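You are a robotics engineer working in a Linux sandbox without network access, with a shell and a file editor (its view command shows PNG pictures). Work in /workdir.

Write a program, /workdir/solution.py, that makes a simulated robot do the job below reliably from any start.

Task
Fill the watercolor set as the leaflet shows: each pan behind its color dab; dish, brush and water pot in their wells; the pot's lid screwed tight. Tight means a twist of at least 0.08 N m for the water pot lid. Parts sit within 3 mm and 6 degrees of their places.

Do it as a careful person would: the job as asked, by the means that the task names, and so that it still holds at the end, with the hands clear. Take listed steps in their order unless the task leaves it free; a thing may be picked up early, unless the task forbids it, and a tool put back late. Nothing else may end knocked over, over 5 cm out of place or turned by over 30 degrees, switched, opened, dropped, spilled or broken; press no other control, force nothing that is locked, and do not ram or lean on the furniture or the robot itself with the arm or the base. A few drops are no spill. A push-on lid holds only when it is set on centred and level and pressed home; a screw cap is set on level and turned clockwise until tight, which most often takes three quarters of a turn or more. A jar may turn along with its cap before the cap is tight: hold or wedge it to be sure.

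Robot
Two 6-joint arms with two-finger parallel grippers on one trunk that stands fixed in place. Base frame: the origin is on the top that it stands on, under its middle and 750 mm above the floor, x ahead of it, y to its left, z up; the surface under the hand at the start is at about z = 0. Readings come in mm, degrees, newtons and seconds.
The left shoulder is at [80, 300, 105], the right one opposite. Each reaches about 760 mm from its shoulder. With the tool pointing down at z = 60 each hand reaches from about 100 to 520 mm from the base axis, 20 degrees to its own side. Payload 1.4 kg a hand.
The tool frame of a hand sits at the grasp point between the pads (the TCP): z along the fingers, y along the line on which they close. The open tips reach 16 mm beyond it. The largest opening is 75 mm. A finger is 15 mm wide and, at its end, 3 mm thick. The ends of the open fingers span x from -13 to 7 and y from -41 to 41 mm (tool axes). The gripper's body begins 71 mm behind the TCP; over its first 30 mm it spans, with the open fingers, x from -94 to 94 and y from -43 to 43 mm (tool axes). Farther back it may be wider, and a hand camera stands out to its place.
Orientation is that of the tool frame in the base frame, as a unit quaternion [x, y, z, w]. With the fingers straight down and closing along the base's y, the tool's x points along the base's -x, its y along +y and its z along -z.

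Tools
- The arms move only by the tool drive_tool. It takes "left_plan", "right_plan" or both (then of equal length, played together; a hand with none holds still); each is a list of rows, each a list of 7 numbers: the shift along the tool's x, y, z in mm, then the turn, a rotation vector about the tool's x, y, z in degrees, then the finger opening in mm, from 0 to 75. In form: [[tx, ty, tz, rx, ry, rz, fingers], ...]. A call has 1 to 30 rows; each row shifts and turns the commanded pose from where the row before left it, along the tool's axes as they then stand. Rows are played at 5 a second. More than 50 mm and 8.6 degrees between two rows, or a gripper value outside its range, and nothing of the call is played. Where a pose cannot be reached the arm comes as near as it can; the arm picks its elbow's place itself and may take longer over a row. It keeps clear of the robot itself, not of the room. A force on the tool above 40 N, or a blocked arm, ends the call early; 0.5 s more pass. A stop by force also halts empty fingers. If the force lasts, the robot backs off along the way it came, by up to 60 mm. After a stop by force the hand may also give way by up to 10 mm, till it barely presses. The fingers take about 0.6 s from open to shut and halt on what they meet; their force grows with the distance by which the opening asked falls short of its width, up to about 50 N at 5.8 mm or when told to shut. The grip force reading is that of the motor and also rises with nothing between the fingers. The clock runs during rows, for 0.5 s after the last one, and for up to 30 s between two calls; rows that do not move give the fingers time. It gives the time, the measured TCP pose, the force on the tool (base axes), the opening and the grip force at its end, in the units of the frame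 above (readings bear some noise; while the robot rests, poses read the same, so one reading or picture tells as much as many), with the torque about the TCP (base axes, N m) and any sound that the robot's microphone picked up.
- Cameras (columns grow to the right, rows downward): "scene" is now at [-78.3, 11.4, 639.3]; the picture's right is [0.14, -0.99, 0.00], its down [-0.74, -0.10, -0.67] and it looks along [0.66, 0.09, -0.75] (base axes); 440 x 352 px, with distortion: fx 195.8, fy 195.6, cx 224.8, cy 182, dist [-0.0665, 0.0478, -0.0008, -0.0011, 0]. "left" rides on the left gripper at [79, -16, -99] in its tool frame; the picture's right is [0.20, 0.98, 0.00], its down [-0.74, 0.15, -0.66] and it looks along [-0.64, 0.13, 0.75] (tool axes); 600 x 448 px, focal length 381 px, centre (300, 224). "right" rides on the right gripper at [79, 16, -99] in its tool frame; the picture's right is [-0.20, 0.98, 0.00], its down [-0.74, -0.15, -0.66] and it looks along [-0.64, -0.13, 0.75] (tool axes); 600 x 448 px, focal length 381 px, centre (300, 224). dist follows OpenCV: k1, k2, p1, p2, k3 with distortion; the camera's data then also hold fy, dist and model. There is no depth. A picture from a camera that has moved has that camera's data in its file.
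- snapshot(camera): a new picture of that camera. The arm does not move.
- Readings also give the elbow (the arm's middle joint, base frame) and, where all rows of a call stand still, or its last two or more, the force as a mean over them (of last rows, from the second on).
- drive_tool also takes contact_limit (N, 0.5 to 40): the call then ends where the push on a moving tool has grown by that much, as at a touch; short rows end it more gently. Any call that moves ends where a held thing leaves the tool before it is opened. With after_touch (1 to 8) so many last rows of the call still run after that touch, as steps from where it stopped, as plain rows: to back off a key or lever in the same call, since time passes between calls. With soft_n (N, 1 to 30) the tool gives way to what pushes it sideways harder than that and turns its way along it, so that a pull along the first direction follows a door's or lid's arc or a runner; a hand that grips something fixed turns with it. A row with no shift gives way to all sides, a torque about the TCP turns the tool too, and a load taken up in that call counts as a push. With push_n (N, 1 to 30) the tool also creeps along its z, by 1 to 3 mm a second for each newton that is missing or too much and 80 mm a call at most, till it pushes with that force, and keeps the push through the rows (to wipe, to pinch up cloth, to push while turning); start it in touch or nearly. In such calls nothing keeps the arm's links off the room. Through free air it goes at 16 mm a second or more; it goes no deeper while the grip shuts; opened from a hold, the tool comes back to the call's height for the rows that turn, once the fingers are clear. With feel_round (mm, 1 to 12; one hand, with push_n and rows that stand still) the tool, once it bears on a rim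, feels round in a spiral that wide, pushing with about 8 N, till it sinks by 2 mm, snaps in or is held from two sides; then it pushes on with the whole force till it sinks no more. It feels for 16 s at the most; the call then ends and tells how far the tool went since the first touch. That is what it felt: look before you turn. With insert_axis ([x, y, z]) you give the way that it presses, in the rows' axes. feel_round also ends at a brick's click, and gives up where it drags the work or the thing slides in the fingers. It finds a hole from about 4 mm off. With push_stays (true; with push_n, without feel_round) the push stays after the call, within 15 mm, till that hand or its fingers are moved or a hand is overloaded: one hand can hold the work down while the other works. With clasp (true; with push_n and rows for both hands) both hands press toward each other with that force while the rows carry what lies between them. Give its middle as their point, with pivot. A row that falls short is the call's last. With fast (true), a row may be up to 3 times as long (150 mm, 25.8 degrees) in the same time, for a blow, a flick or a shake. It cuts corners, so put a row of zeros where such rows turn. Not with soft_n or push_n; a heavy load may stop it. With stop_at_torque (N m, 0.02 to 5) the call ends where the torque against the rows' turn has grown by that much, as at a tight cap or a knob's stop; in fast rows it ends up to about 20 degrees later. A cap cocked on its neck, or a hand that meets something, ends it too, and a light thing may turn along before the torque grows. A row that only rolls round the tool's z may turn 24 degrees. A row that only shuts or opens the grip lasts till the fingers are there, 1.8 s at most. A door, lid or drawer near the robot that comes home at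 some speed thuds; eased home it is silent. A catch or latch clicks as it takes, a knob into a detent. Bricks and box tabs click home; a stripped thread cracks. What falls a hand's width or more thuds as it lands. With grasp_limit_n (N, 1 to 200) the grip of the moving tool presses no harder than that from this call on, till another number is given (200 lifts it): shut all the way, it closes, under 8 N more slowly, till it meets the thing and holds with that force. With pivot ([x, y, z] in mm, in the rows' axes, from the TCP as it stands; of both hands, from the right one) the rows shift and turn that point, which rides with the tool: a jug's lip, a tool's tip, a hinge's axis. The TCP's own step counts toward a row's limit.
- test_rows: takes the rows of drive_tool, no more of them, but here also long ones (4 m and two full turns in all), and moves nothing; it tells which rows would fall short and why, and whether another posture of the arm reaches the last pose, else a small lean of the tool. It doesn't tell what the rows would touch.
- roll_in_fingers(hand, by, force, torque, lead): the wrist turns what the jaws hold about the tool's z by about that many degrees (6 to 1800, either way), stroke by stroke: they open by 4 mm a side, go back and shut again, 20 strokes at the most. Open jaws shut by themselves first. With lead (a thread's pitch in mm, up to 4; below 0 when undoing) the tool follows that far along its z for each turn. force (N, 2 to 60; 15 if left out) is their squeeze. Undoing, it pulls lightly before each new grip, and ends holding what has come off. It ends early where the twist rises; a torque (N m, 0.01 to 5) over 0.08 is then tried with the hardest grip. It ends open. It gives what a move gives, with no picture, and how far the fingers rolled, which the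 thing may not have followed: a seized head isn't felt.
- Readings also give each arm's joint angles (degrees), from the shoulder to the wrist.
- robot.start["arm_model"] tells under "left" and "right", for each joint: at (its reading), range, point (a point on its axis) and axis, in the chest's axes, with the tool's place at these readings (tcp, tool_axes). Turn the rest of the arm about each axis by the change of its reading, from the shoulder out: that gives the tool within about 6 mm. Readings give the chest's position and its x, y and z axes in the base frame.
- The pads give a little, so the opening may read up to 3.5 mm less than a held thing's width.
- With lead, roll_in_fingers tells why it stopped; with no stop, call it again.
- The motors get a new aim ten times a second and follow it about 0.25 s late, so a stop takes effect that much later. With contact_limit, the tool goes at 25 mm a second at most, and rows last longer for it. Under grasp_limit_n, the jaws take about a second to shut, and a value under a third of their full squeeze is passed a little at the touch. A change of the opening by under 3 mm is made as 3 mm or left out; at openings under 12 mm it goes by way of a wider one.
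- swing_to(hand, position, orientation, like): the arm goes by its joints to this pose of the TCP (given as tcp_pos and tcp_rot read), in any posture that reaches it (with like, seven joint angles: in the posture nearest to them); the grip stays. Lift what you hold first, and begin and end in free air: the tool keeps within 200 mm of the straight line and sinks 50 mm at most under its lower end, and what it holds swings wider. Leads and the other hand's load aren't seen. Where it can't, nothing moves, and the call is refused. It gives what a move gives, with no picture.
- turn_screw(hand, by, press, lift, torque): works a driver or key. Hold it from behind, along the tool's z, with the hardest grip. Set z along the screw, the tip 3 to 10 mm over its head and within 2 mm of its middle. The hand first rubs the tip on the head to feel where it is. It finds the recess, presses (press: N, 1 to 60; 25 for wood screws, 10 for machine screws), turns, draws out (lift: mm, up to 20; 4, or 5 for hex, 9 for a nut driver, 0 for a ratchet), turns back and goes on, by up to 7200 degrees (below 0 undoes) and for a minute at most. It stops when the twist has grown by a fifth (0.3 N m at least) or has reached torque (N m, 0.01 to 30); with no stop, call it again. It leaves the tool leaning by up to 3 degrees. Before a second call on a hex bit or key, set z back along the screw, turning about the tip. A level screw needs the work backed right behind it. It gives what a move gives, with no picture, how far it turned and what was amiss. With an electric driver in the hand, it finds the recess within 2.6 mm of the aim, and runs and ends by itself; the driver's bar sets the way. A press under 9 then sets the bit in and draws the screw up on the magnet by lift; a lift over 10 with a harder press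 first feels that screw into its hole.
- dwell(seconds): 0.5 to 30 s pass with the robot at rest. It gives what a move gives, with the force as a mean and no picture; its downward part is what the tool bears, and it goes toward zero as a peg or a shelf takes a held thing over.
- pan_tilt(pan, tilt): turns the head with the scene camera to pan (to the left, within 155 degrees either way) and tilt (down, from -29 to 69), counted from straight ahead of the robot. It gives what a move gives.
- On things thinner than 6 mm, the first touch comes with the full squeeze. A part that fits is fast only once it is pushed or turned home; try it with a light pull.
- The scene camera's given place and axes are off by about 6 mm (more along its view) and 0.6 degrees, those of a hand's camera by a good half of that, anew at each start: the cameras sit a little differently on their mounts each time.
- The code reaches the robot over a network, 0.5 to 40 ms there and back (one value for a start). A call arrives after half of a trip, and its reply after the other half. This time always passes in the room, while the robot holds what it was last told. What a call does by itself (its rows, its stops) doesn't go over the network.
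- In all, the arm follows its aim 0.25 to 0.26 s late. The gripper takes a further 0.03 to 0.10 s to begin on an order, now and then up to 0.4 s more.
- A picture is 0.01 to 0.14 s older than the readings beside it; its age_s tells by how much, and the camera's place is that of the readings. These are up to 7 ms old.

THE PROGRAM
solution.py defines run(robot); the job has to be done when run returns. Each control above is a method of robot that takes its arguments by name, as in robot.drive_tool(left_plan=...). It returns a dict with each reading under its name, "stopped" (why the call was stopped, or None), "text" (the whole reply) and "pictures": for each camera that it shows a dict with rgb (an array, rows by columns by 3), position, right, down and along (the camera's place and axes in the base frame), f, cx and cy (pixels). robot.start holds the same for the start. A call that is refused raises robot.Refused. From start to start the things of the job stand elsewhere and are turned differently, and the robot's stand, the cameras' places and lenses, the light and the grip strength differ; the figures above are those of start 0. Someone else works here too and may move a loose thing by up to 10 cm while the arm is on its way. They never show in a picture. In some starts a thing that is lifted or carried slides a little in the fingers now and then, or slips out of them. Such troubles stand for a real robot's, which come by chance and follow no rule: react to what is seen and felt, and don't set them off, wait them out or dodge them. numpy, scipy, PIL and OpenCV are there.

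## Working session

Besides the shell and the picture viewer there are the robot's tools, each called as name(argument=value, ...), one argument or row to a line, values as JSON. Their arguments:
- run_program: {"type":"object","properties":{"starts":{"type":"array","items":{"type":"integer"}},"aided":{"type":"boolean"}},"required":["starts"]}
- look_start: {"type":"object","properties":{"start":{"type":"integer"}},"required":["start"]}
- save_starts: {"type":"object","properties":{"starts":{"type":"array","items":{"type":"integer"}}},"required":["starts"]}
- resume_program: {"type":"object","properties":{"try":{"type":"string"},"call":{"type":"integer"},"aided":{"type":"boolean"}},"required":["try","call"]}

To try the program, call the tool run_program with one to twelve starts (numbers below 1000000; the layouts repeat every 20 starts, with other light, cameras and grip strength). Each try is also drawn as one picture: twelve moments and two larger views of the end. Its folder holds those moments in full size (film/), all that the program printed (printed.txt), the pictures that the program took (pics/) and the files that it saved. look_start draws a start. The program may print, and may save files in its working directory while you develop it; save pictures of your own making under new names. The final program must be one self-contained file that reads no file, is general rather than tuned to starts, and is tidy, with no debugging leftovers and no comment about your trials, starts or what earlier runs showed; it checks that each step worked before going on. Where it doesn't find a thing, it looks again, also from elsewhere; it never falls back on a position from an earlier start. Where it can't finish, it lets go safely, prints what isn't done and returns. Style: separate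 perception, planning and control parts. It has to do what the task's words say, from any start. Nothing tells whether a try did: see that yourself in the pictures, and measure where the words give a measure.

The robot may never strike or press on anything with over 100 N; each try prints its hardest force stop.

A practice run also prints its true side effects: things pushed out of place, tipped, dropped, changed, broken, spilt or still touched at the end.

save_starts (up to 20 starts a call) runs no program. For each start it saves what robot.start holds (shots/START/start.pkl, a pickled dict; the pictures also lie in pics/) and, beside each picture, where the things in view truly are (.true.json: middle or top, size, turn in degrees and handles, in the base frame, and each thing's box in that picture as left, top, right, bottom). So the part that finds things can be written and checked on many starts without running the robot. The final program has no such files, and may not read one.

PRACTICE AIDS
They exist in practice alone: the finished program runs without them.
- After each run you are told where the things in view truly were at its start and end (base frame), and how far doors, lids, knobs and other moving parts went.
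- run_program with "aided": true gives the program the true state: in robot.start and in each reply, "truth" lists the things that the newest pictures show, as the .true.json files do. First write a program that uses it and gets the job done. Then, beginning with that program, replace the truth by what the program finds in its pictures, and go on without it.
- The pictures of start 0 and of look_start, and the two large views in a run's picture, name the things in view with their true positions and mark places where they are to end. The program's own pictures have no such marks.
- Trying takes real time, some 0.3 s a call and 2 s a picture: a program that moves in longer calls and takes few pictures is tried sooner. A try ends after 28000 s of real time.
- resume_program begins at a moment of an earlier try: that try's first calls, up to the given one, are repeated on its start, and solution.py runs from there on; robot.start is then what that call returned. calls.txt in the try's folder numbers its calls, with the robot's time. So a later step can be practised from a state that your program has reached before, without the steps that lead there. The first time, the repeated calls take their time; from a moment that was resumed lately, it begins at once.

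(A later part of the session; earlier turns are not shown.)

run_program(
  starts=[180,181,182,183,184,185,186,187,188,189,194],
)

```text
start 180: the program ran to its end; ended at 731 s after 412 calls; force stops 0; side effects: none; picture: runs/045_start180/film.png
truly, at the start (base frame, mm): large watercolor pan middle [380.0, 440.0, 19.0], turned -68.0 degrees; large watercolor pan middle [300.0, -70.0, 19.0], turned -89.0 degrees; square water pot middle [290.0, -152.0, 33.0], turned 81.0 degrees; large watercolor pan middle [220.0, 310.0, 19.0], turned -99.0 degrees; large watercolor pan middle [380.0, 375.0, 19.0], turned -110.0 degrees; short wash brush middle [409.0, 120.0, 23.0], turned -90.0 degrees; large watercolor pan middle [220.0, -70.0, 19.0], turned -95.0 degrees; large watercolor pan middle [220.0, 375.0, 19.0], turned -94.0 degrees; large watercolor pan middle [363.0, -90.0, 19.0], turned 19.0 degrees; large watercolor pan middle [307.0, 302.0, 19.0], turned -143.0 degrees; small mixing dish middle [210.0, -222.0, 20.0], turned 155.0 degrees; large watercolor pan middle [312.0, 390.0, 19.0], turned -175.0 degrees; large watercolor pan middle [380.0, 310.0, 19.0], turned -76.0 degrees; water pot lid middle [309.0, -283.0, 18.0], turned 88.0 degrees; watercolor board middle [305.0, 120.0, 12.0], turned -90.0 degrees; wooden pan holder middle [285.0, 120.0, 21.0], turned -90.0 degrees
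truly, at the end (base frame, mm): large watercolor pan middle [279.0, 145.0, 31.0], turned 90.0 degrees; large watercolor pan middle [331.0, 232.0, 31.0], turned -90.0 degrees; large watercolor pan middle [330.0, 174.0, 31.0], turned -90.0 degrees; square water pot middle [323.0, 22.0, 39.0], turned 1.0 degrees; large watercolor pan middle [331.0, 145.0, 31.0], turned 90.0 degrees; large watercolor pan middle [331.0, 116.0, 31.0], turned 90.0 degrees; short wash brush middle [233.0, 160.0, 29.0], turned -90.0 degrees; large watercolor pan middle [330.0, 87.0, 31.0], turned -90.0 degrees; large watercolor pan middle [279.0, 232.0, 31.0], turned -90.0 degrees; large watercolor pan middle [279.0, 116.0, 31.0], turned 90.0 degrees; large watercolor pan middle [279.0, 203.0, 31.0], turned 90.0 degrees; large watercolor pan middle [279.0, 174.0, 31.0], turned 90.0 degrees; small mixing dish middle [254.0, 26.0, 33.0], turned 78.0 degrees; large watercolor pan middle [278.0, 87.0, 31.0], turned 90.0 degrees; large watercolor pan middle [331.0, 203.0, 31.0], turned 90.0 degrees; water pot lid middle [323.0, 22.0, 57.0], turned 170.0 degrees
pan 3 of the back row: the pan has slipped out of the fingers
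lid: the lid has slipped out of the fingers
The set is filled and the lid is tight.

start 181: the program ran to its end; ended at 875 s after 467 calls; force stops 0; side effects: none; picture: runs/045_start181/film.png
truly, at the start (base frame, mm): large watercolor pan middle [380.0, 440.0, 19.0], turned -68.0 degrees; large watercolor pan middle [297.0, -80.0, 19.0], turned -10.0 degrees; square water pot middle [133.0, -145.0, 18.0], turned 126.0 degrees; large watercolor pan middle [220.0, 310.0, 19.0], turned -99.0 degrees; large watercolor pan middle [397.0, 367.0, 19.0], turned 7.0 degrees; short wash brush middle [409.0, 120.0, 23.0], turned -90.0 degrees; large watercolor pan middle [220.0, -70.0, 19.0], turned -95.0 degrees; large watercolor pan middle [220.0, 375.0, 19.0], turned -94.0 degrees; large watercolor pan middle [380.0, -70.0, 19.0], turned -110.0 degrees; large watercolor pan middle [300.0, 310.0, 19.0], turned -110.0 degrees; small mixing dish middle [174.0, -232.0, 20.0], turned -69.0 degrees; large watercolor pan middle [300.0, 375.0, 19.0], turned -102.0 degrees; large watercolor pan middle [380.0, 310.0, 19.0], turned -76.0 degrees; water pot lid middle [338.0, -310.0, 18.0], turned -13.0 degrees; watercolor board middle [305.0, 120.0, 12.0], turned -90.0 degrees; wooden pan holder middle [285.0, 120.0, 21.0], turned -90.0 degrees
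truly, at the end (base frame, mm): large watercolor pan middle [279.0, 145.0, 31.0], turned 90.0 degrees; large watercolor pan middle [331.0, 232.0, 31.0], turned -90.0 degrees; large watercolor pan middle [331.0, 174.0, 31.0], turned -90.0 degrees; square water pot middle [323.0, 22.0, 39.0], turned -89.0 degrees; large watercolor pan middle [331.0, 145.0, 31.0], turned 90.0 degrees; large watercolor pan middle [331.0, 116.0, 31.0], turned -90.0 degrees; short wash brush middle [233.0, 161.0, 30.0], turned -90.0 degrees; large watercolor pan middle [331.0, 87.0, 31.0], turned -90.0 degrees; large watercolor pan middle [279.0, 232.0, 31.0], turned -90.0 degrees; large watercolor pan middle [279.0, 116.0, 31.0], turned 90.0 degrees; large watercolor pan middle [279.0, 203.0, 31.0], turned 90.0 degrees; large watercolor pan middle [279.0, 174.0, 31.0], turned -90.0 degrees; small mixing dish middle [255.0, 26.0, 33.0], turned 24.0 degrees; large watercolor pan middle [279.0, 87.0, 31.0], turned 90.0 degrees; large watercolor pan middle [331.0, 203.0, 31.0], turned 90.0 degrees; water pot lid middle [323.0, 22.0, 57.0], turned -26.0 degrees
The set is filled and the lid is tight.

start 182: the program ran to its end; ended at 827 s after 425 calls; force stops 0; side effects: none; picture: runs/045_start182/film.png
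truly, at the start (base frame, mm): large watercolor pan middle [339.0, 500.0, 19.0], turned 24.0 degrees; large watercolor pan middle [254.0, 503.0, 19.0], turned 114.0 degrees; large watercolor pan middle [250.0, -20.0, 19.0], turned -89.0 degrees; square water pot middle [266.0, -254.0, 33.0], turned 92.0 degrees; large watercolor pan middle [170.0, 360.0, 19.0], turned -99.0 degrees; large watercolor pan middle [330.0, 425.0, 19.0], turned -110.0 degrees; short wash brush middle [359.0, 170.0, 23.0], turned -90.0 degrees; large watercolor pan middle [178.0, -20.0, 19.0], turned -140.0 degrees; large watercolor pan middle [330.0, -20.0, 19.0], turned -110.0 degrees; large watercolor pan middle [250.0, 360.0, 19.0], turned -110.0 degrees; small mixing dish middle [97.0, -138.0, 14.0], turned 85.0 degrees; large watercolor pan middle [250.0, 425.0, 19.0], turned -102.0 degrees; large watercolor pan middle [330.0, 360.0, 19.0], turned -76.0 degrees; water pot lid middle [242.0, -110.0, 18.0], turned 173.0 degrees; napkin middle [512.0, 577.0, 18.0], its own corners [[548.0, 611.0, 1.0], [592.0, 528.0, 1.0], [517.0, 650.0, 1.0], [477.0, 670.0, 1.0]], 22% lying open
truly, at the end (base frame, mm): large watercolor pan middle [229.0, 195.0, 31.0], turned -90.0 degrees; large watercolor pan middle [281.0, 282.0, 31.0], turned 90.0 degrees; large watercolor pan middle [281.0, 224.0, 31.0], turned -90.0 degrees; square water pot middle [273.0, 72.0, 39.0], turned -89.0 degrees; large watercolor pan middle [281.0, 195.0, 31.0], turned 90.0 degrees; large watercolor pan middle [281.0, 166.0, 31.0], turned 90.0 degrees; short wash brush middle [183.0, 211.0, 29.0], turned -90.0 degrees; large watercolor pan middle [281.0, 137.0, 31.0], turned -90.0 degrees; large watercolor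 pan middle [228.0, 282.0, 31.0], turned 90.0 degrees; large watercolor pan middle [229.0, 166.0, 31.0], turned 90.0 degrees; large watercolor pan middle [228.0, 253.0, 31.0], turned -90.0 degrees; large watercolor pan middle [228.0, 224.0, 31.0], turned 90.0 degrees; small mixing dish middle [205.0, 75.0, 33.0], turned 38.0 degrees; large watercolor pan middle [229.0, 137.0, 31.0], turned 90.0 degrees; large watercolor pan middle [280.0, 253.0, 31.0], turned 90.0 degrees; water pot lid middle [273.0, 72.0, 57.0], turned -22.0 degrees
The set is filled and the lid is tight.

start 183: the program ran to its end; ended at 780 s after 417 calls; force stops 0; side effects: none; picture: runs/045_start183/film.png
truly, at the start (base frame, mm): large watercolor pan middle [379.0, 427.0, 19.0], turned -146.0 degrees; large watercolor pan middle [318.0, -74.0, 19.0], turned 86.0 degrees; square water pot middle [362.0, -140.0, 33.0], turned -82.0 degrees; large watercolor pan middle [220.0, 310.0, 19.0], turned -99.0 degrees; large watercolor pan middle [362.0, 373.0, 19.0], turned 11.0 degrees; short wash brush middle [409.0, 120.0, 23.0], turned -90.0 degrees; large watercolor pan middle [220.0, -70.0, 19.0], turned -95.0 degrees; large watercolor pan middle [220.0, 375.0, 19.0], turned -94.0 degrees; large watercolor pan middle [380.0, -70.0, 19.0], turned -110.0 degrees; large watercolor pan middle [300.0, 310.0, 19.0], turned -110.0 degrees; small mixing dish middle [166.0, -181.0, 18.0], turned 42.0 degrees; large watercolor pan middle [300.0, 375.0, 19.0], turned -102.0 degrees; large watercolor pan middle [370.0, 321.0, 19.0], turned -27.0 degrees; water pot lid middle [371.0, -274.0, 18.0], turned -111.0 degrees; watercolor board middle [305.0, 120.0, 12.0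], turned -90.0 degrees; wooden pan holder middle [285.0, 120.0, 21.0], turned -90.0 degrees
truly, at the end (base frame, mm): large watercolor pan middle [279.0, 145.0, 31.0], turned 90.0 degrees; large watercolor pan middle [331.0, 232.0, 31.0], turned -90.0 degrees; large watercolor pan middle [331.0, 174.0, 31.0], turned 90.0 degrees; square water pot middle [323.0, 22.0, 39.0], turned -89.0 degrees; large watercolor pan middle [331.0, 145.0, 31.0], turned 90.0 degrees; large watercolor pan middle [331.0, 116.0, 31.0], turned -90.0 degrees; short wash brush middle [232.0, 161.0, 29.0], turned -90.0 degrees; large watercolor pan middle [331.0, 87.0, 31.0], turned -90.0 degrees; large watercolor pan middle [279.0, 232.0, 31.0], turned -90.0 degrees; large watercolor pan middle [278.0, 116.0, 31.0], turned 90.0 degrees; large watercolor pan middle [278.0, 203.0, 31.0], turned -90.0 degrees; large watercolor pan middle [279.0, 174.0, 31.0], turned -90.0 degrees; small mixing dish middle [255.0, 26.0, 33.0], turned -169.0 degrees; large watercolor pan middle [279.0, 87.0, 31.0], turned 90.0 degrees; large watercolor pan middle [331.0, 203.0, 31.0], turned -90.0 degrees; water pot lid middle [323.0, 22.0, 57.0], turned -126.0 degrees
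pan 2 of the front row: the pan has slipped out of the fingers
dish: the dish has slipped out of the fingers
The set is filled and the lid is tight.

start 184: the program ran to its end; ended at 884 s after 474 calls; force stops 0; side effects: none; picture: runs/045_start184/film.png
truly, at the start (base frame, mm): large watercolor pan middle [372.0, 435.0, 19.0], turned 149.0 degrees; large watercolor pan middle [300.0, -70.0, 19.0], turned -89.0 degrees; square water pot middle [294.0, -148.0, 33.0], turned 56.0 degrees; large watercolor pan middle [220.0, 310.0, 19.0], turned -99.0 degrees; large watercolor pan middle [380.0, 375.0, 19.0], turned -110.0 degrees; short wash brush middle [409.0, 120.0, 23.0], turned -90.0 degrees; large watercolor pan middle [220.0, -70.0, 19.0], turned -95.0 degrees; large watercolor pan middle [220.0, 375.0, 19.0], turned -94.0 degrees; large watercolor pan middle [380.0, -70.0, 19.0], turned -110.0 degrees; large watercolor pan middle [300.0, 310.0, 19.0], turned -110.0 degrees; small mixing dish middle [211.0, -214.0, 20.0], turned -48.0 degrees; large watercolor pan middle [300.0, 375.0, 19.0], turned -102.0 degrees; large watercolor pan middle [380.0, 310.0, 19.0], turned -76.0 degrees; water pot lid middle [357.0, -276.0, 18.0], turned 15.0 degrees; watercolor set leaflet middle [566.0, 193.0, 133.0], turned -93.0 degrees; watercolor board middle [305.0, 120.0, 12.0], turned -90.0 degrees
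truly, at the end (base frame, mm): large watercolor pan middle [279.0, 145.0, 31.0], turned 90.0 degrees; large watercolor pan middle [332.0, 232.0, 31.0], turned -90.0 degrees; large watercolor pan middle [331.0, 174.0, 31.0], turned -90.0 degrees; square water pot middle [323.0, 22.0, 39.0], turned -179.0 degrees; large watercolor pan middle [331.0, 145.0, 31.0], turned 90.0 degrees; large watercolor pan middle [331.0, 116.0, 31.0], turned 90.0 degrees; short wash brush middle [233.0, 161.0, 29.0], turned -90.0 degrees; large watercolor pan middle [331.0, 87.0, 31.0], turned -90.0 degrees; large watercolor pan middle [280.0, 232.0, 31.0], turned -90.0 degrees; large watercolor pan middle [279.0, 116.0, 31.0], turned 90.0 degrees; large watercolor pan middle [279.0, 203.0, 31.0], turned 90.0 degrees; large watercolor pan middle [279.0, 174.0, 31.0], turned 89.0 degrees; small mixing dish middle [255.0, 26.0, 33.0], turned 119.0 degrees; large watercolor pan middle [279.0, 87.0, 31.0], turned 90.0 degrees; large watercolor pan middle [332.0, 202.0, 31.0], turned 90.0 degrees; water pot lid middle [323.0, 22.0, 57.0], turned 2.0 degrees
pan 3 of the back row: the pan is not as it was seen before
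pan 3 of the back row: the pan does not go in
The set is filled and the lid is tight.

start 185: the program ran to its end; ended at 957 s after 483 calls; force stops 0; side effects: none; picture: runs/045_start185/film.png
truly, at the start (base frame, mm): large watercolor pan middle [380.0, 440.0, 19.0], turned -68.0 degrees; large watercolor pan middle [315.0, 426.0, 19.0], turned -39.0 degrees; large watercolor pan middle [300.0, -70.0, 19.0], turned -89.0 degrees; square water pot middle [314.0, -134.0, 33.0], turned 87.0 degrees; large watercolor pan middle [220.0, 310.0, 19.0], turned -99.0 degrees; large watercolor pan middle [380.0, 375.0, 19.0], turned -110.0 degrees; short wash brush middle [409.0, 120.0, 23.0], turned -90.0 degrees; large watercolor pan middle [220.0, -70.0, 19.0], turned -95.0 degrees; large watercolor pan middle [220.0, 375.0, 19.0], turned -94.0 degrees; large watercolor pan middle [380.0, -70.0, 19.0], turned -110.0 degrees; large watercolor pan middle [300.0, 310.0, 19.0], turned -110.0 degrees; small mixing dish middle [205.0, -216.0, 20.0], turned 36.0 degrees; large watercolor pan middle [300.0, 375.0, 19.0], turned -102.0 degrees; large watercolor pan middle [380.0, 310.0, 19.0], turned -76.0 degrees; water pot lid middle [322.0, -326.0, 15.0], turned -39.0 degrees; watercolor board middle [305.0, 120.0, 12.0], turned -90.0 degrees
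truly, at the end (base frame, mm): large watercolor pan middle [279.0, 145.0, 31.0], turned 90.0 degrees; large watercolor pan middle [331.0, 232.0, 31.0], turned -90.0 degrees; large watercolor pan middle [331.0, 174.0, 31.0], turned -90.0 degrees; square water pot middle [322.0, 22.0, 39.0], turned 90.0 degrees; large watercolor pan middle [331.0, 145.0, 31.0], turned 90.0 degrees; large watercolor pan middle [331.0, 115.0, 31.0], turned 90.0 degrees; short wash brush middle [233.0, 161.0, 29.0], turned -90.0 degrees; large watercolor pan middle [331.0, 87.0, 31.0], turned -90.0 degrees; large watercolor pan middle [280.0, 232.0, 31.0], turned -90.0 degrees; large watercolor pan middle [279.0, 116.0, 31.0], turned 90.0 degrees; large watercolor pan middle [279.0, 203.0, 31.0], turned 90.0 degrees; large watercolor pan middle [279.0, 174.0, 31.0], turned -90.0 degrees; small mixing dish middle [255.0, 26.0, 33.0], turned -159.0 degrees; large watercolor pan middle [279.0, 87.0, 31.0], turned 90.0 degrees; large watercolor pan middle [331.0, 202.0, 31.0], turned 90.0 degrees; water pot lid middle [322.0, 22.0, 57.0], turned 44.0 degrees
The set is filled and the lid is tight.

start 186: the program ran to its end; ended at 807 s after 422 calls; force stops 0; side effects: none; picture: runs/045_start186/film.png
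truly, at the start (base frame, mm): large watercolor pan middle [380.0, 440.0, 19.0], turned -68.0 degrees; large watercolor pan middle [300.0, 440.0, 19.0], turned -77.0 degrees; large watercolor pan middle [300.0, -70.0, 19.0], turned -89.0 degrees; square water pot middle [372.0, -198.0, 33.0], turned 180.0 degrees; large watercolor pan middle [220.0, 310.0, 19.0], turned -99.0 degrees; large watercolor pan middle [375.0, 358.0, 19.0], turned -19.0 degrees; short wash brush middle [409.0, 120.0, 23.0], turned -90.0 degrees; large watercolor pan middle [220.0, -70.0, 19.0], turned -95.0 degrees; large watercolor pan middle [220.0, 375.0, 19.0], turned -94.0 degrees; large watercolor pan middle [393.0, -53.0, 19.0], turned 43.0 degrees; large watercolor pan middle [300.0, 310.0, 19.0], turned -110.0 degrees; small mixing dish middle [155.0, -224.0, 15.0], turned 19.0 degrees; large watercolor pan middle [300.0, 375.0, 19.0], turned -102.0 degrees; large watercolor pan middle [380.0, 310.0, 19.0], turned -76.0 degrees; water pot lid middle [377.0, -260.0, 18.0], turned 87.0 degrees; watercolor set leaflet middle [565.0, 134.0, 133.0], turned -89.0 degrees
truly, at the end (base frame, mm): large watercolor pan middle [279.0, 145.0, 31.0], turned 90.0 degrees; large watercolor pan middle [330.0, 232.0, 31.0], turned -90.0 degrees; large watercolor pan middle [331.0, 174.0, 31.0], turned -90.0 degrees; square water pot middle [323.0, 22.0, 39.0], turned 91.0 degrees; large watercolor pan middle [330.0, 145.0, 31.0], turned 90.0 degrees; large watercolor pan middle [331.0, 116.0, 31.0], turned -90.0 degrees; short wash brush middle [232.0, 161.0, 29.0], turned -90.0 degrees; large watercolor pan middle [331.0, 87.0, 31.0], turned -89.0 degrees; large watercolor pan middle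 [279.0, 232.0, 31.0], turned -90.0 degrees; large watercolor pan middle [279.0, 116.0, 31.0], turned 90.0 degrees; large watercolor pan middle [279.0, 203.0, 31.0], turned -90.0 degrees; large watercolor pan middle [278.0, 174.0, 31.0], turned -90.0 degrees; small mixing dish middle [255.0, 26.0, 33.0], turned -168.0 degrees; large watercolor pan middle [279.0, 87.0, 31.0], turned 90.0 degrees; large watercolor pan middle [330.0, 203.0, 31.0], turned 90.0 degrees; water pot lid middle [323.0, 22.0, 57.0], turned 72.0 degrees
The set is filled and the lid is tight.

start 187: the program ran to its end; ended at 765 s after 419 calls; force stops 0; side effects: none; picture: runs/045_start187/film.png
truly, at the start (base frame, mm): large watercolor pan middle [330.0, 540.0, 19.0], turned -68.0 degrees; large watercolor pan middle [250.0, 540.0, 19.0], turned -77.0 degrees; large watercolor pan middle [250.0, 30.0, 19.0], turned -89.0 degrees; square water pot middle [258.0, -124.0, 33.0], turned -95.0 degrees; large watercolor pan middle [170.0, 410.0, 19.0], turned -99.0 degrees; large watercolor pan middle [322.0, 488.0, 19.0], turned -75.0 degrees; short wash brush middle [359.0, 220.0, 23.0], turned -90.0 degrees; large watercolor pan middle [162.0, 45.0, 19.0], turned 50.0 degrees; large watercolor pan middle [170.0, 475.0, 19.0], turned -94.0 degrees; large watercolor pan middle [170.0, 540.0, 19.0], turned -83.0 degrees; large watercolor pan middle [330.0, 30.0, 19.0], turned -110.0 degrees; large watercolor pan middle [250.0, 410.0, 19.0], turned -110.0 degrees; small mixing dish middle [146.0, -90.0, 20.0], turned -12.0 degrees; large watercolor pan middle [250.0, 475.0, 19.0], turned -102.0 degrees; large watercolor pan middle [330.0, 410.0, 19.0], turned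 -76.0 degrees; water pot lid middle [286.0, -192.0, 18.0], turned 15.0 degrees
truly, at the end (base frame, mm): large watercolor pan middle [229.0, 245.0, 31.0], turned 90.0 degrees; large watercolor pan middle [281.0, 332.0, 31.0], turned -90.0 degrees; large watercolor pan middle [281.0, 273.0, 31.0], turned -90.0 degrees; square water pot middle [273.0, 122.0, 39.0], turned 1.0 degrees; large watercolor pan middle [281.0, 245.0, 31.0], turned 90.0 degrees; large watercolor pan middle [281.0, 216.0, 31.0], turned 90.0 degrees; short wash brush middle [183.0, 261.0, 29.0], turned -90.0 degrees; large watercolor pan middle [281.0, 187.0, 31.0], turned 90.0 degrees; large watercolor pan middle [229.0, 332.0, 31.0], turned -90.0 degrees; large watercolor pan middle [229.0, 216.0, 31.0], turned 90.0 degrees; large watercolor pan middle [229.0, 303.0, 31.0], turned -90.0 degrees; large watercolor pan middle [229.0, 274.0, 31.0], turned 90.0 degrees; small mixing dish middle [205.0, 126.0, 33.0], turned -12.0 degrees; large watercolor pan middle [228.0, 187.0, 31.0], turned 90.0 degrees; large watercolor pan middle [281.0, 303.0, 31.0], turned 90.0 degrees; water pot lid middle [273.0, 122.0, 57.0], turned -151.0 degrees
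The set is filled and the lid is tight.

start 188: the program ran to its end; ended at 1052 s after 495 calls; force stops 0; side effects: none; picture: runs/045_start188/film.png
truly, at the start (base frame, mm): large watercolor pan middle [394.0, 439.0, 19.0], turned 101.0 degrees; large watercolor pan middle [316.0, -70.0, 19.0], turned -20.0 degrees; square water pot middle [319.0, -301.0, 33.0], turned 34.0 degrees; large watercolor pan middle [220.0, 310.0, 19.0], turned -99.0 degrees; large watercolor pan middle [380.0, 375.0, 19.0], turned -110.0 degrees; short wash brush middle [409.0, 120.0, 23.0], turned -90.0 degrees; large watercolor pan middle [220.0, -70.0, 19.0], turned -95.0 degrees; large watercolor pan middle [220.0, 375.0, 19.0], turned -94.0 degrees; large watercolor pan middle [380.0, -70.0, 19.0], turned -110.0 degrees; large watercolor pan middle [300.0, 310.0, 19.0], turned -110.0 degrees; small mixing dish middle [167.0, -184.0, 19.0], turned -170.0 degrees; large watercolor pan middle [300.0, 375.0, 19.0], turned -102.0 degrees; large watercolor pan middle [380.0, 310.0, 19.0], turned -76.0 degrees; water pot lid middle [266.0, -140.0, 18.0], turned -129.0 degrees; watercolor board middle [305.0, 120.0, 12.0], turned -90.0 degrees; wooden pan holder middle [285.0, 120.0, 21.0], turned -90.0 degrees
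truly, at the end (base frame, mm): large watercolor pan middle [279.0, 145.0, 31.0], turned -90.0 degrees; large watercolor pan middle [331.0, 232.0, 31.0], turned -90.0 degrees; large watercolor pan middle [331.0, 174.0, 31.0], turned -90.0 degrees; square water pot middle [323.0, 22.0, 39.0], turned 1.0 degrees; large watercolor pan middle [331.0, 145.0, 31.0], turned 90.0 degrees; large watercolor pan middle [331.0, 116.0, 31.0], turned 90.0 degrees; short wash brush middle [233.0, 160.0, 29.0], turned -90.0 degrees; large watercolor pan middle [330.0, 87.0, 31.0], turned -90.0 degrees; large watercolor pan middle [279.0, 232.0, 31.0], turned -90.0 degrees; large watercolor pan middle [279.0, 116.0, 31.0], turned 90.0 degrees; large watercolor pan middle [279.0, 203.0, 31.0], turned 90.0 degrees; large watercolor pan middle [279.0, 174.0, 31.0], turned -90.0 degrees; small mixing dish middle [255.0, 26.0, 33.0], turned -44.0 degrees; large watercolor pan middle [279.0, 87.0, 31.0], turned 90.0 degrees; large watercolor pan middle [331.0, 203.0, 31.0], turned 90.0 degrees; water pot lid middle [323.0, 22.0, 57.0], turned -144.0 degrees
The set is filled and the lid is tight.

start 189: the program ran to its end; ended at 803 s after 409 calls; force stops 0; side effects: none; picture: runs/045_start189/film.png
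truly, at the start (base frame, mm): large watercolor pan middle [380.0, 440.0, 19.0], turned -68.0 degrees; large watercolor pan middle [300.0, -70.0, 19.0], turned -89.0 degrees; square water pot middle [319.0, -288.0, 33.0], turned -101.0 degrees; large watercolor pan middle [220.0, 310.0, 19.0], turned -99.0 degrees; large watercolor pan middle [380.0, 375.0, 19.0], turned -110.0 degrees; short wash brush middle [409.0, 120.0, 23.0], turned -90.0 degrees; large watercolor pan middle [220.0, -70.0, 19.0], turned -95.0 degrees; large watercolor pan middle [380.0, -70.0, 19.0], turned -110.0 degrees; large watercolor pan middle [300.0, 310.0, 19.0], turned -110.0 degrees; small mixing dish middle [237.0, -288.0, 20.0], turned -59.0 degrees; large watercolor pan middle [300.0, 375.0, 19.0], turned -102.0 degrees; large watercolor pan middle [380.0, 310.0, 19.0], turned -76.0 degrees; water pot lid middle [225.0, -129.0, 18.0], turned 36.0 degrees; watercolor board middle [305.0, 120.0, 12.0], turned -90.0 degrees; wooden pan holder middle [285.0, 120.0, 21.0], turned -90.0 degrees; watercolor set leaflet middle [588.0, 146.0, 133.0], turned -92.0 degrees
truly, at the end (base frame, mm): large watercolor pan middle [279.0, 145.0, 31.0], turned 90.0 degrees; large watercolor pan middle [331.0, 232.0, 31.0], turned 90.0 degrees; large watercolor pan middle [331.0, 174.0, 31.0], turned -90.0 degrees; square water pot middle [323.0, 22.0, 39.0], turned -89.0 degrees; large watercolor pan middle [331.0, 145.0, 31.0], turned 90.0 degrees; large watercolor pan middle [331.0, 116.0, 31.0], turned 90.0 degrees; short wash brush middle [233.0, 161.0, 29.0], turned -90.0 degrees; large watercolor pan middle [331.0, 87.0, 31.0], turned -90.0 degrees; large watercolor pan middle [279.0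, 232.0, 31.0], turned -90.0 degrees; large watercolor pan middle [279.0, 116.0, 31.0], turned 90.0 degrees; large watercolor pan middle [279.0, 203.0, 31.0], turned -90.0 degrees; large watercolor pan middle [279.0, 174.0, 31.0], turned -90.0 degrees; small mixing dish middle [254.0, 26.0, 33.0], turned 61.0 degrees; large watercolor pan middle [279.0, 87.0, 31.0], turned 90.0 degrees; large watercolor pan middle [331.0, 203.0, 31.0], turned 90.0 degrees; water pot lid middle [323.0, 22.0, 57.0], turned -112.0 degrees
The set is filled and the lid is tight.

start 194: the program ran to its end; ended at 868 s after 439 calls; force stops 0; side effects: none; picture: runs/045_start194/film.png
truly, at the start (base frame, mm): large watercolor pan middle [380.0, 490.0, 19.0], turned -68.0 degrees; large watercolor pan middle [300.0, -20.0, 19.0], turned -89.0 degrees; square water pot middle [123.0, -76.0, 18.0], turned -32.0 degrees; large watercolor pan middle [220.0, 360.0, 19.0], turned -99.0 degrees; large watercolor pan middle [380.0, 425.0, 19.0], turned -110.0 degrees; short wash brush middle [409.0, 170.0, 23.0], turned -90.0 degrees; large watercolor pan middle [225.0, -29.0, 19.0], turned 113.0 degrees; large watercolor pan middle [220.0, 490.0, 19.0], turned -83.0 degrees; large watercolor pan middle [380.0, -20.0, 19.0], turned -110.0 degrees; large watercolor pan middle [300.0, 360.0, 19.0], turned -110.0 degrees; small mixing dish middle [229.0, -243.0, 20.0], turned -177.0 degrees; large watercolor pan middle [300.0, 425.0, 19.0], turned -102.0 degrees; large watercolor pan middle [380.0, 360.0, 19.0], turned -76.0 degrees; water pot lid middle [362.0, -188.0, 18.0], turned 175.0 degrees; watercolor board middle [305.0, 170.0, 12.0], turned -90.0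 degrees; wooden pan holder middle [285.0, 170.0, 21.0], turned -90.0 degrees
truly, at the end (base frame, mm): large watercolor pan middle [279.0, 195.0, 31.0], turned 90.0 degrees; large watercolor pan middle [331.0, 282.0, 31.0], turned -90.0 degrees; large watercolor pan middle [331.0, 224.0, 31.0], turned -90.0 degrees; square water pot middle [323.0, 72.0, 39.0], turned -89.0 degrees; large watercolor pan middle [331.0, 195.0, 31.0], turned 90.0 degrees; large watercolor pan middle [331.0, 166.0, 31.0], turned 90.0 degrees; short wash brush middle [233.0, 210.0, 29.0], turned -90.0 degrees; large watercolor pan middle [331.0, 137.0, 31.0], turned 90.0 degrees; large watercolor pan middle [279.0, 282.0, 31.0], turned -90.0 degrees; large watercolor pan middle [279.0, 166.0, 31.0], turned 90.0 degrees; large watercolor pan middle [279.0, 252.0, 31.0], turned 90.0 degrees; large watercolor pan middle [279.0, 224.0, 31.0], turned 90.0 degrees; small mixing dish middle [254.0, 76.0, 33.0], turned 93.0 degrees; large watercolor pan middle [279.0, 137.0, 31.0], turned 90.0 degrees; large watercolor pan middle [331.0, 253.0, 31.0], turned 90.0 degrees; water pot lid middle [323.0, 72.0, 57.0], turned -154.0 degrees
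The set is filled and the lid is tight.
```

```bash
cd /workdir && cmp solution.py dev/final_045.py && echo same && python3 -m py_compile solution.py && wc -l solution.py && ls runs | tail -15 && ls runs/045_start184 && grep -nE "open\(|imwrite|pickle|truth" solution.py | head
```

```text
same
2239 solution.py
044_start114
044_start121
044_start154
044_start174
045_start180
045_start181
045_start182
045_start183
045_start184
045_start185
045_start186
045_start187
045_start188
045_start189
045_start194
calls.txt
film
film.png
pics
printed.txt
solution.py
```

```bash
cd /workdir && for s in 180 181 182 183 184 185 186 187 188 189 194; do echo "== $s"; cat runs/045_start$s/printed.txt | tail -12; done
```

```text
== 180
pan 3 of the back row: the pan has slipped out of the fingers
lid: the lid has slipped out of the fingers
The set is filled and the lid is tight.
== 181
The set is filled and the lid is tight.
== 182
The set is filled and the lid is tight.
== 183
pan 2 of the front row: the pan has slipped out of the fingers
dish: the dish has slipped out of the fingers
The set is filled and the lid is tight.
== 184
pan 3 of the back row: the pan is not as it was seen before
pan 3 of the back row: the pan does not go in
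The set is filled and the lid is tight.
== 185
The set is filled and the lid is tight.
== 186
The set is filled and the lid is tight.
== 187
The set is filled and the lid is tight.
== 188
The set is filled and the lid is tight.
== 189
The set is filled and the lid is tight.
== 194
The set is filled and the lid is tight.
```

View /workdir/runs/045_start184/film.png

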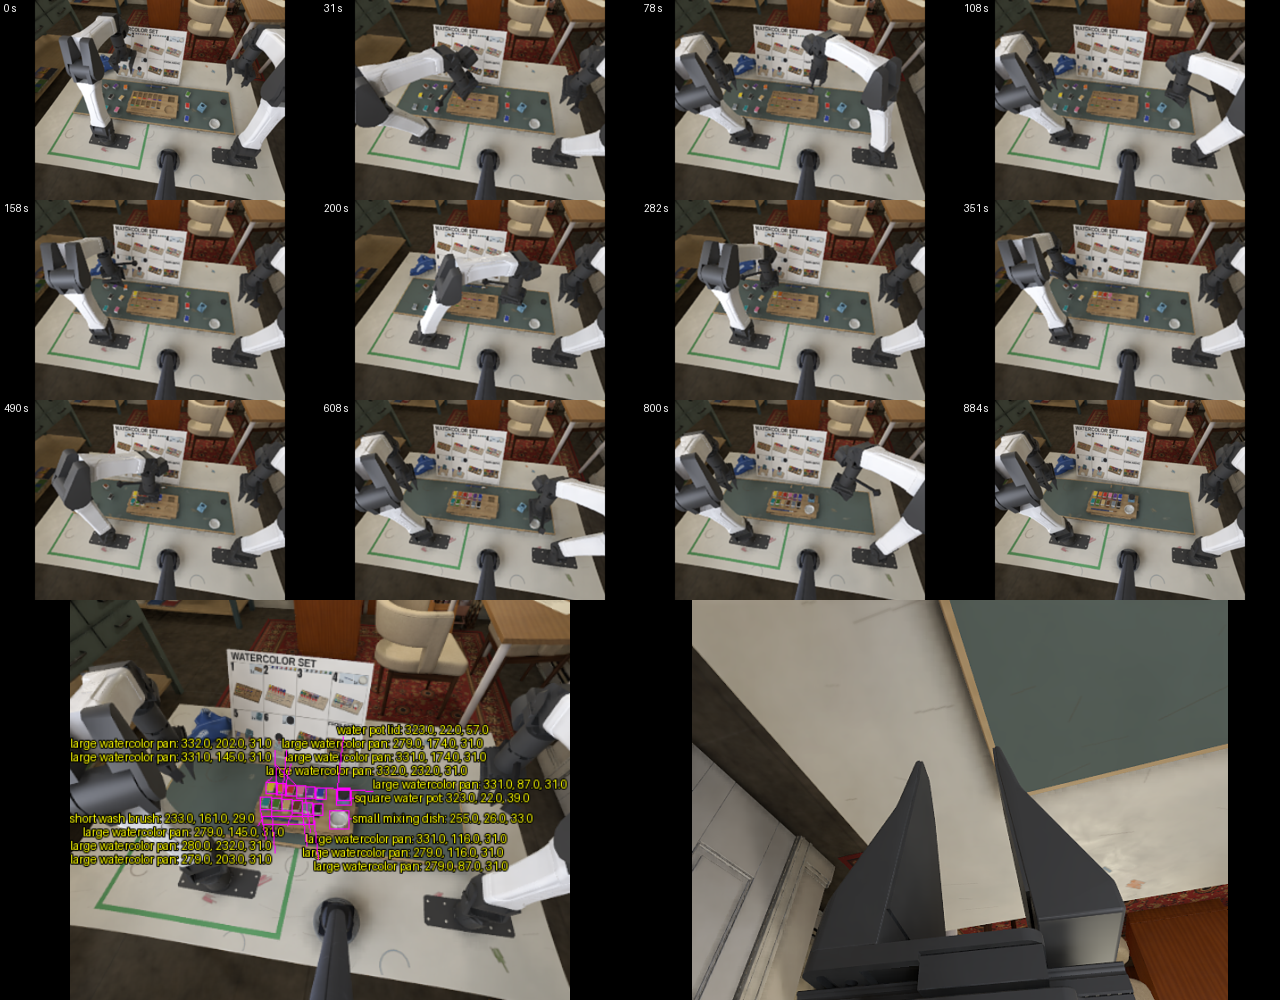

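View /workdir/runs/045_start180/film.png

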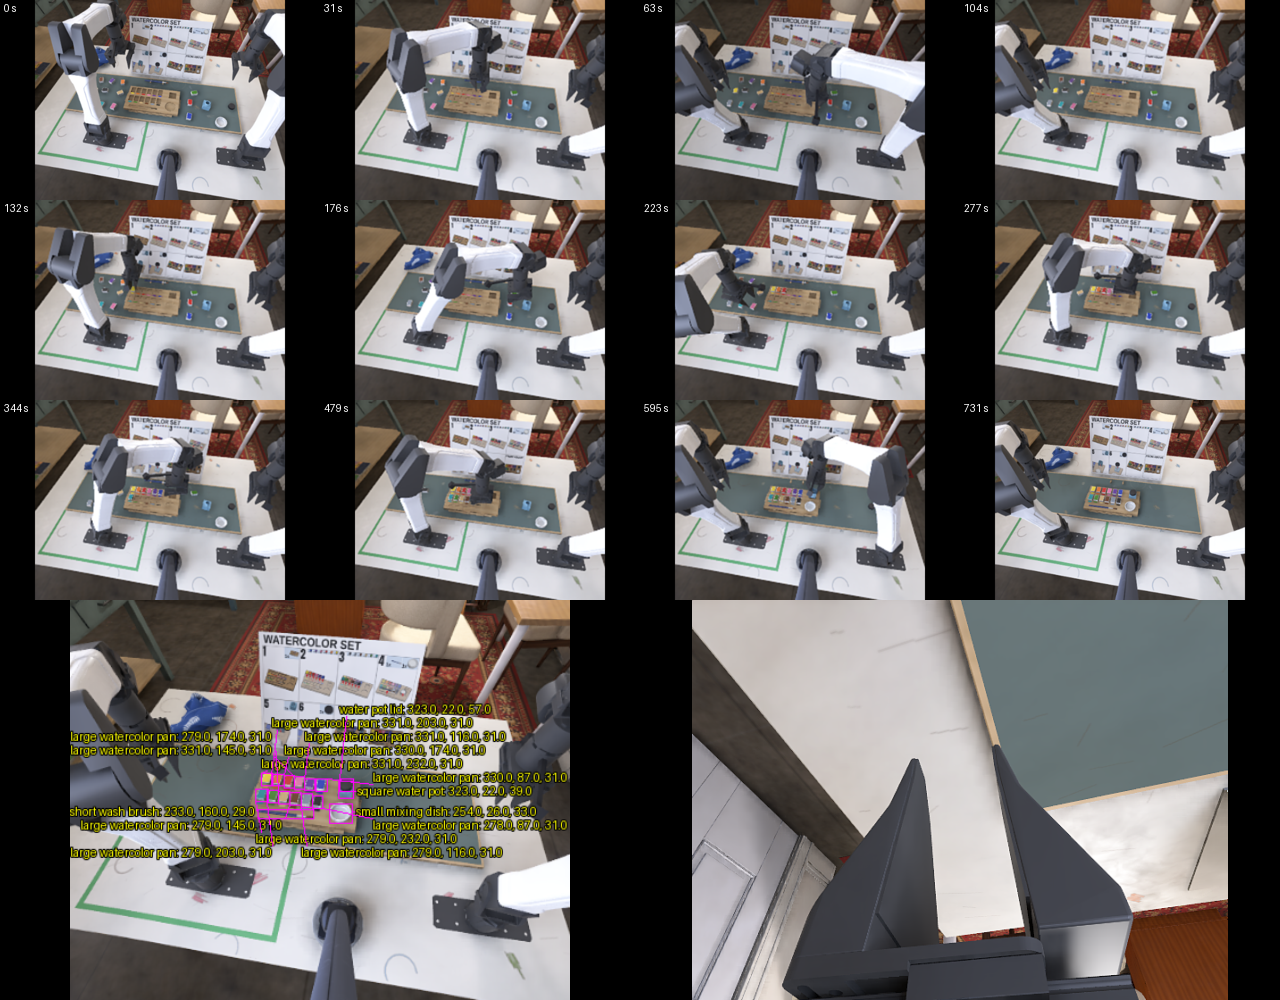

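View /workdir/runs/045_start183/film.png

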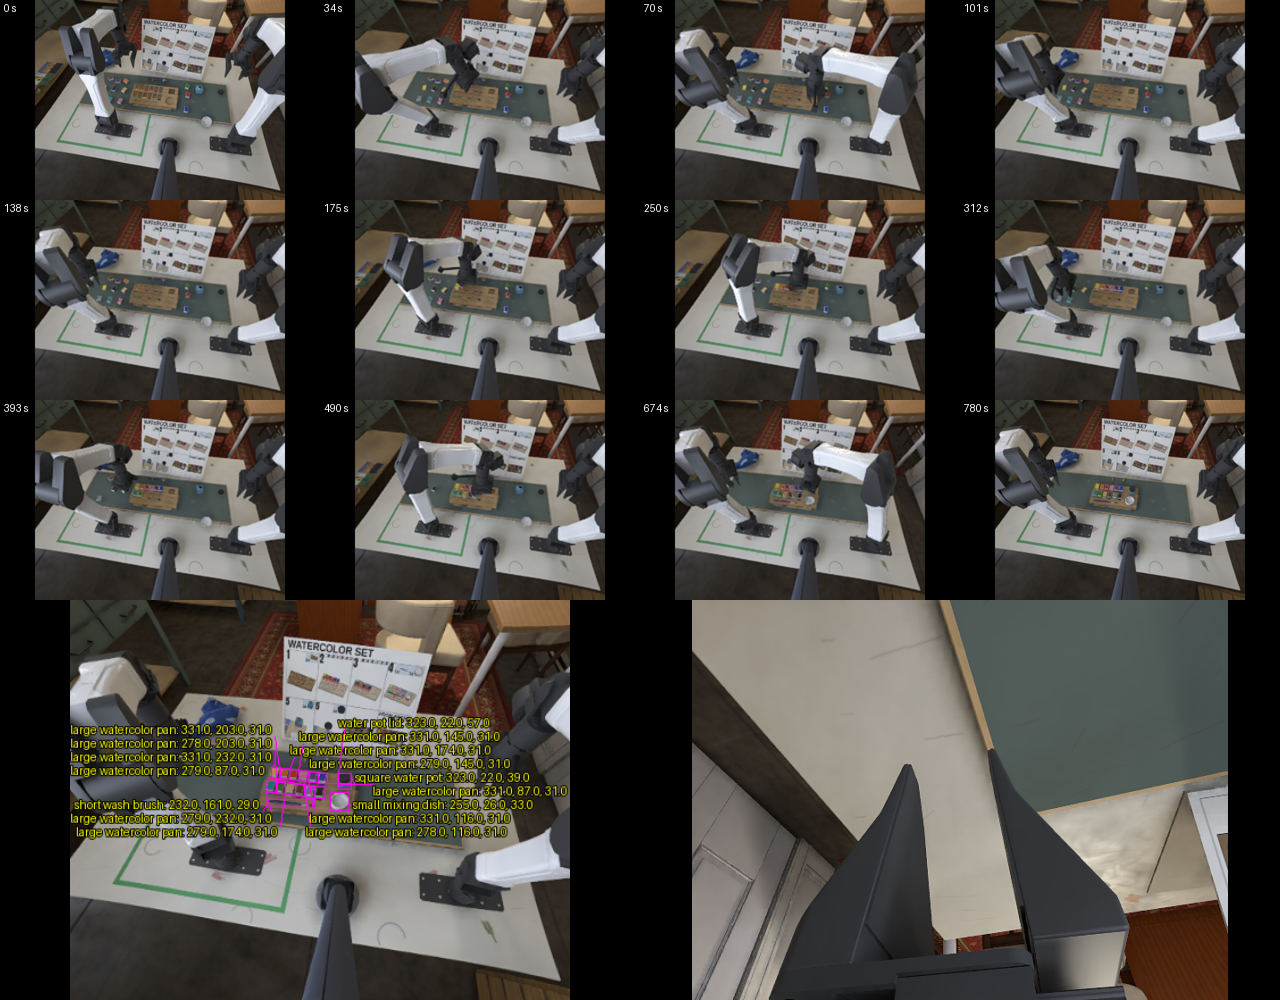

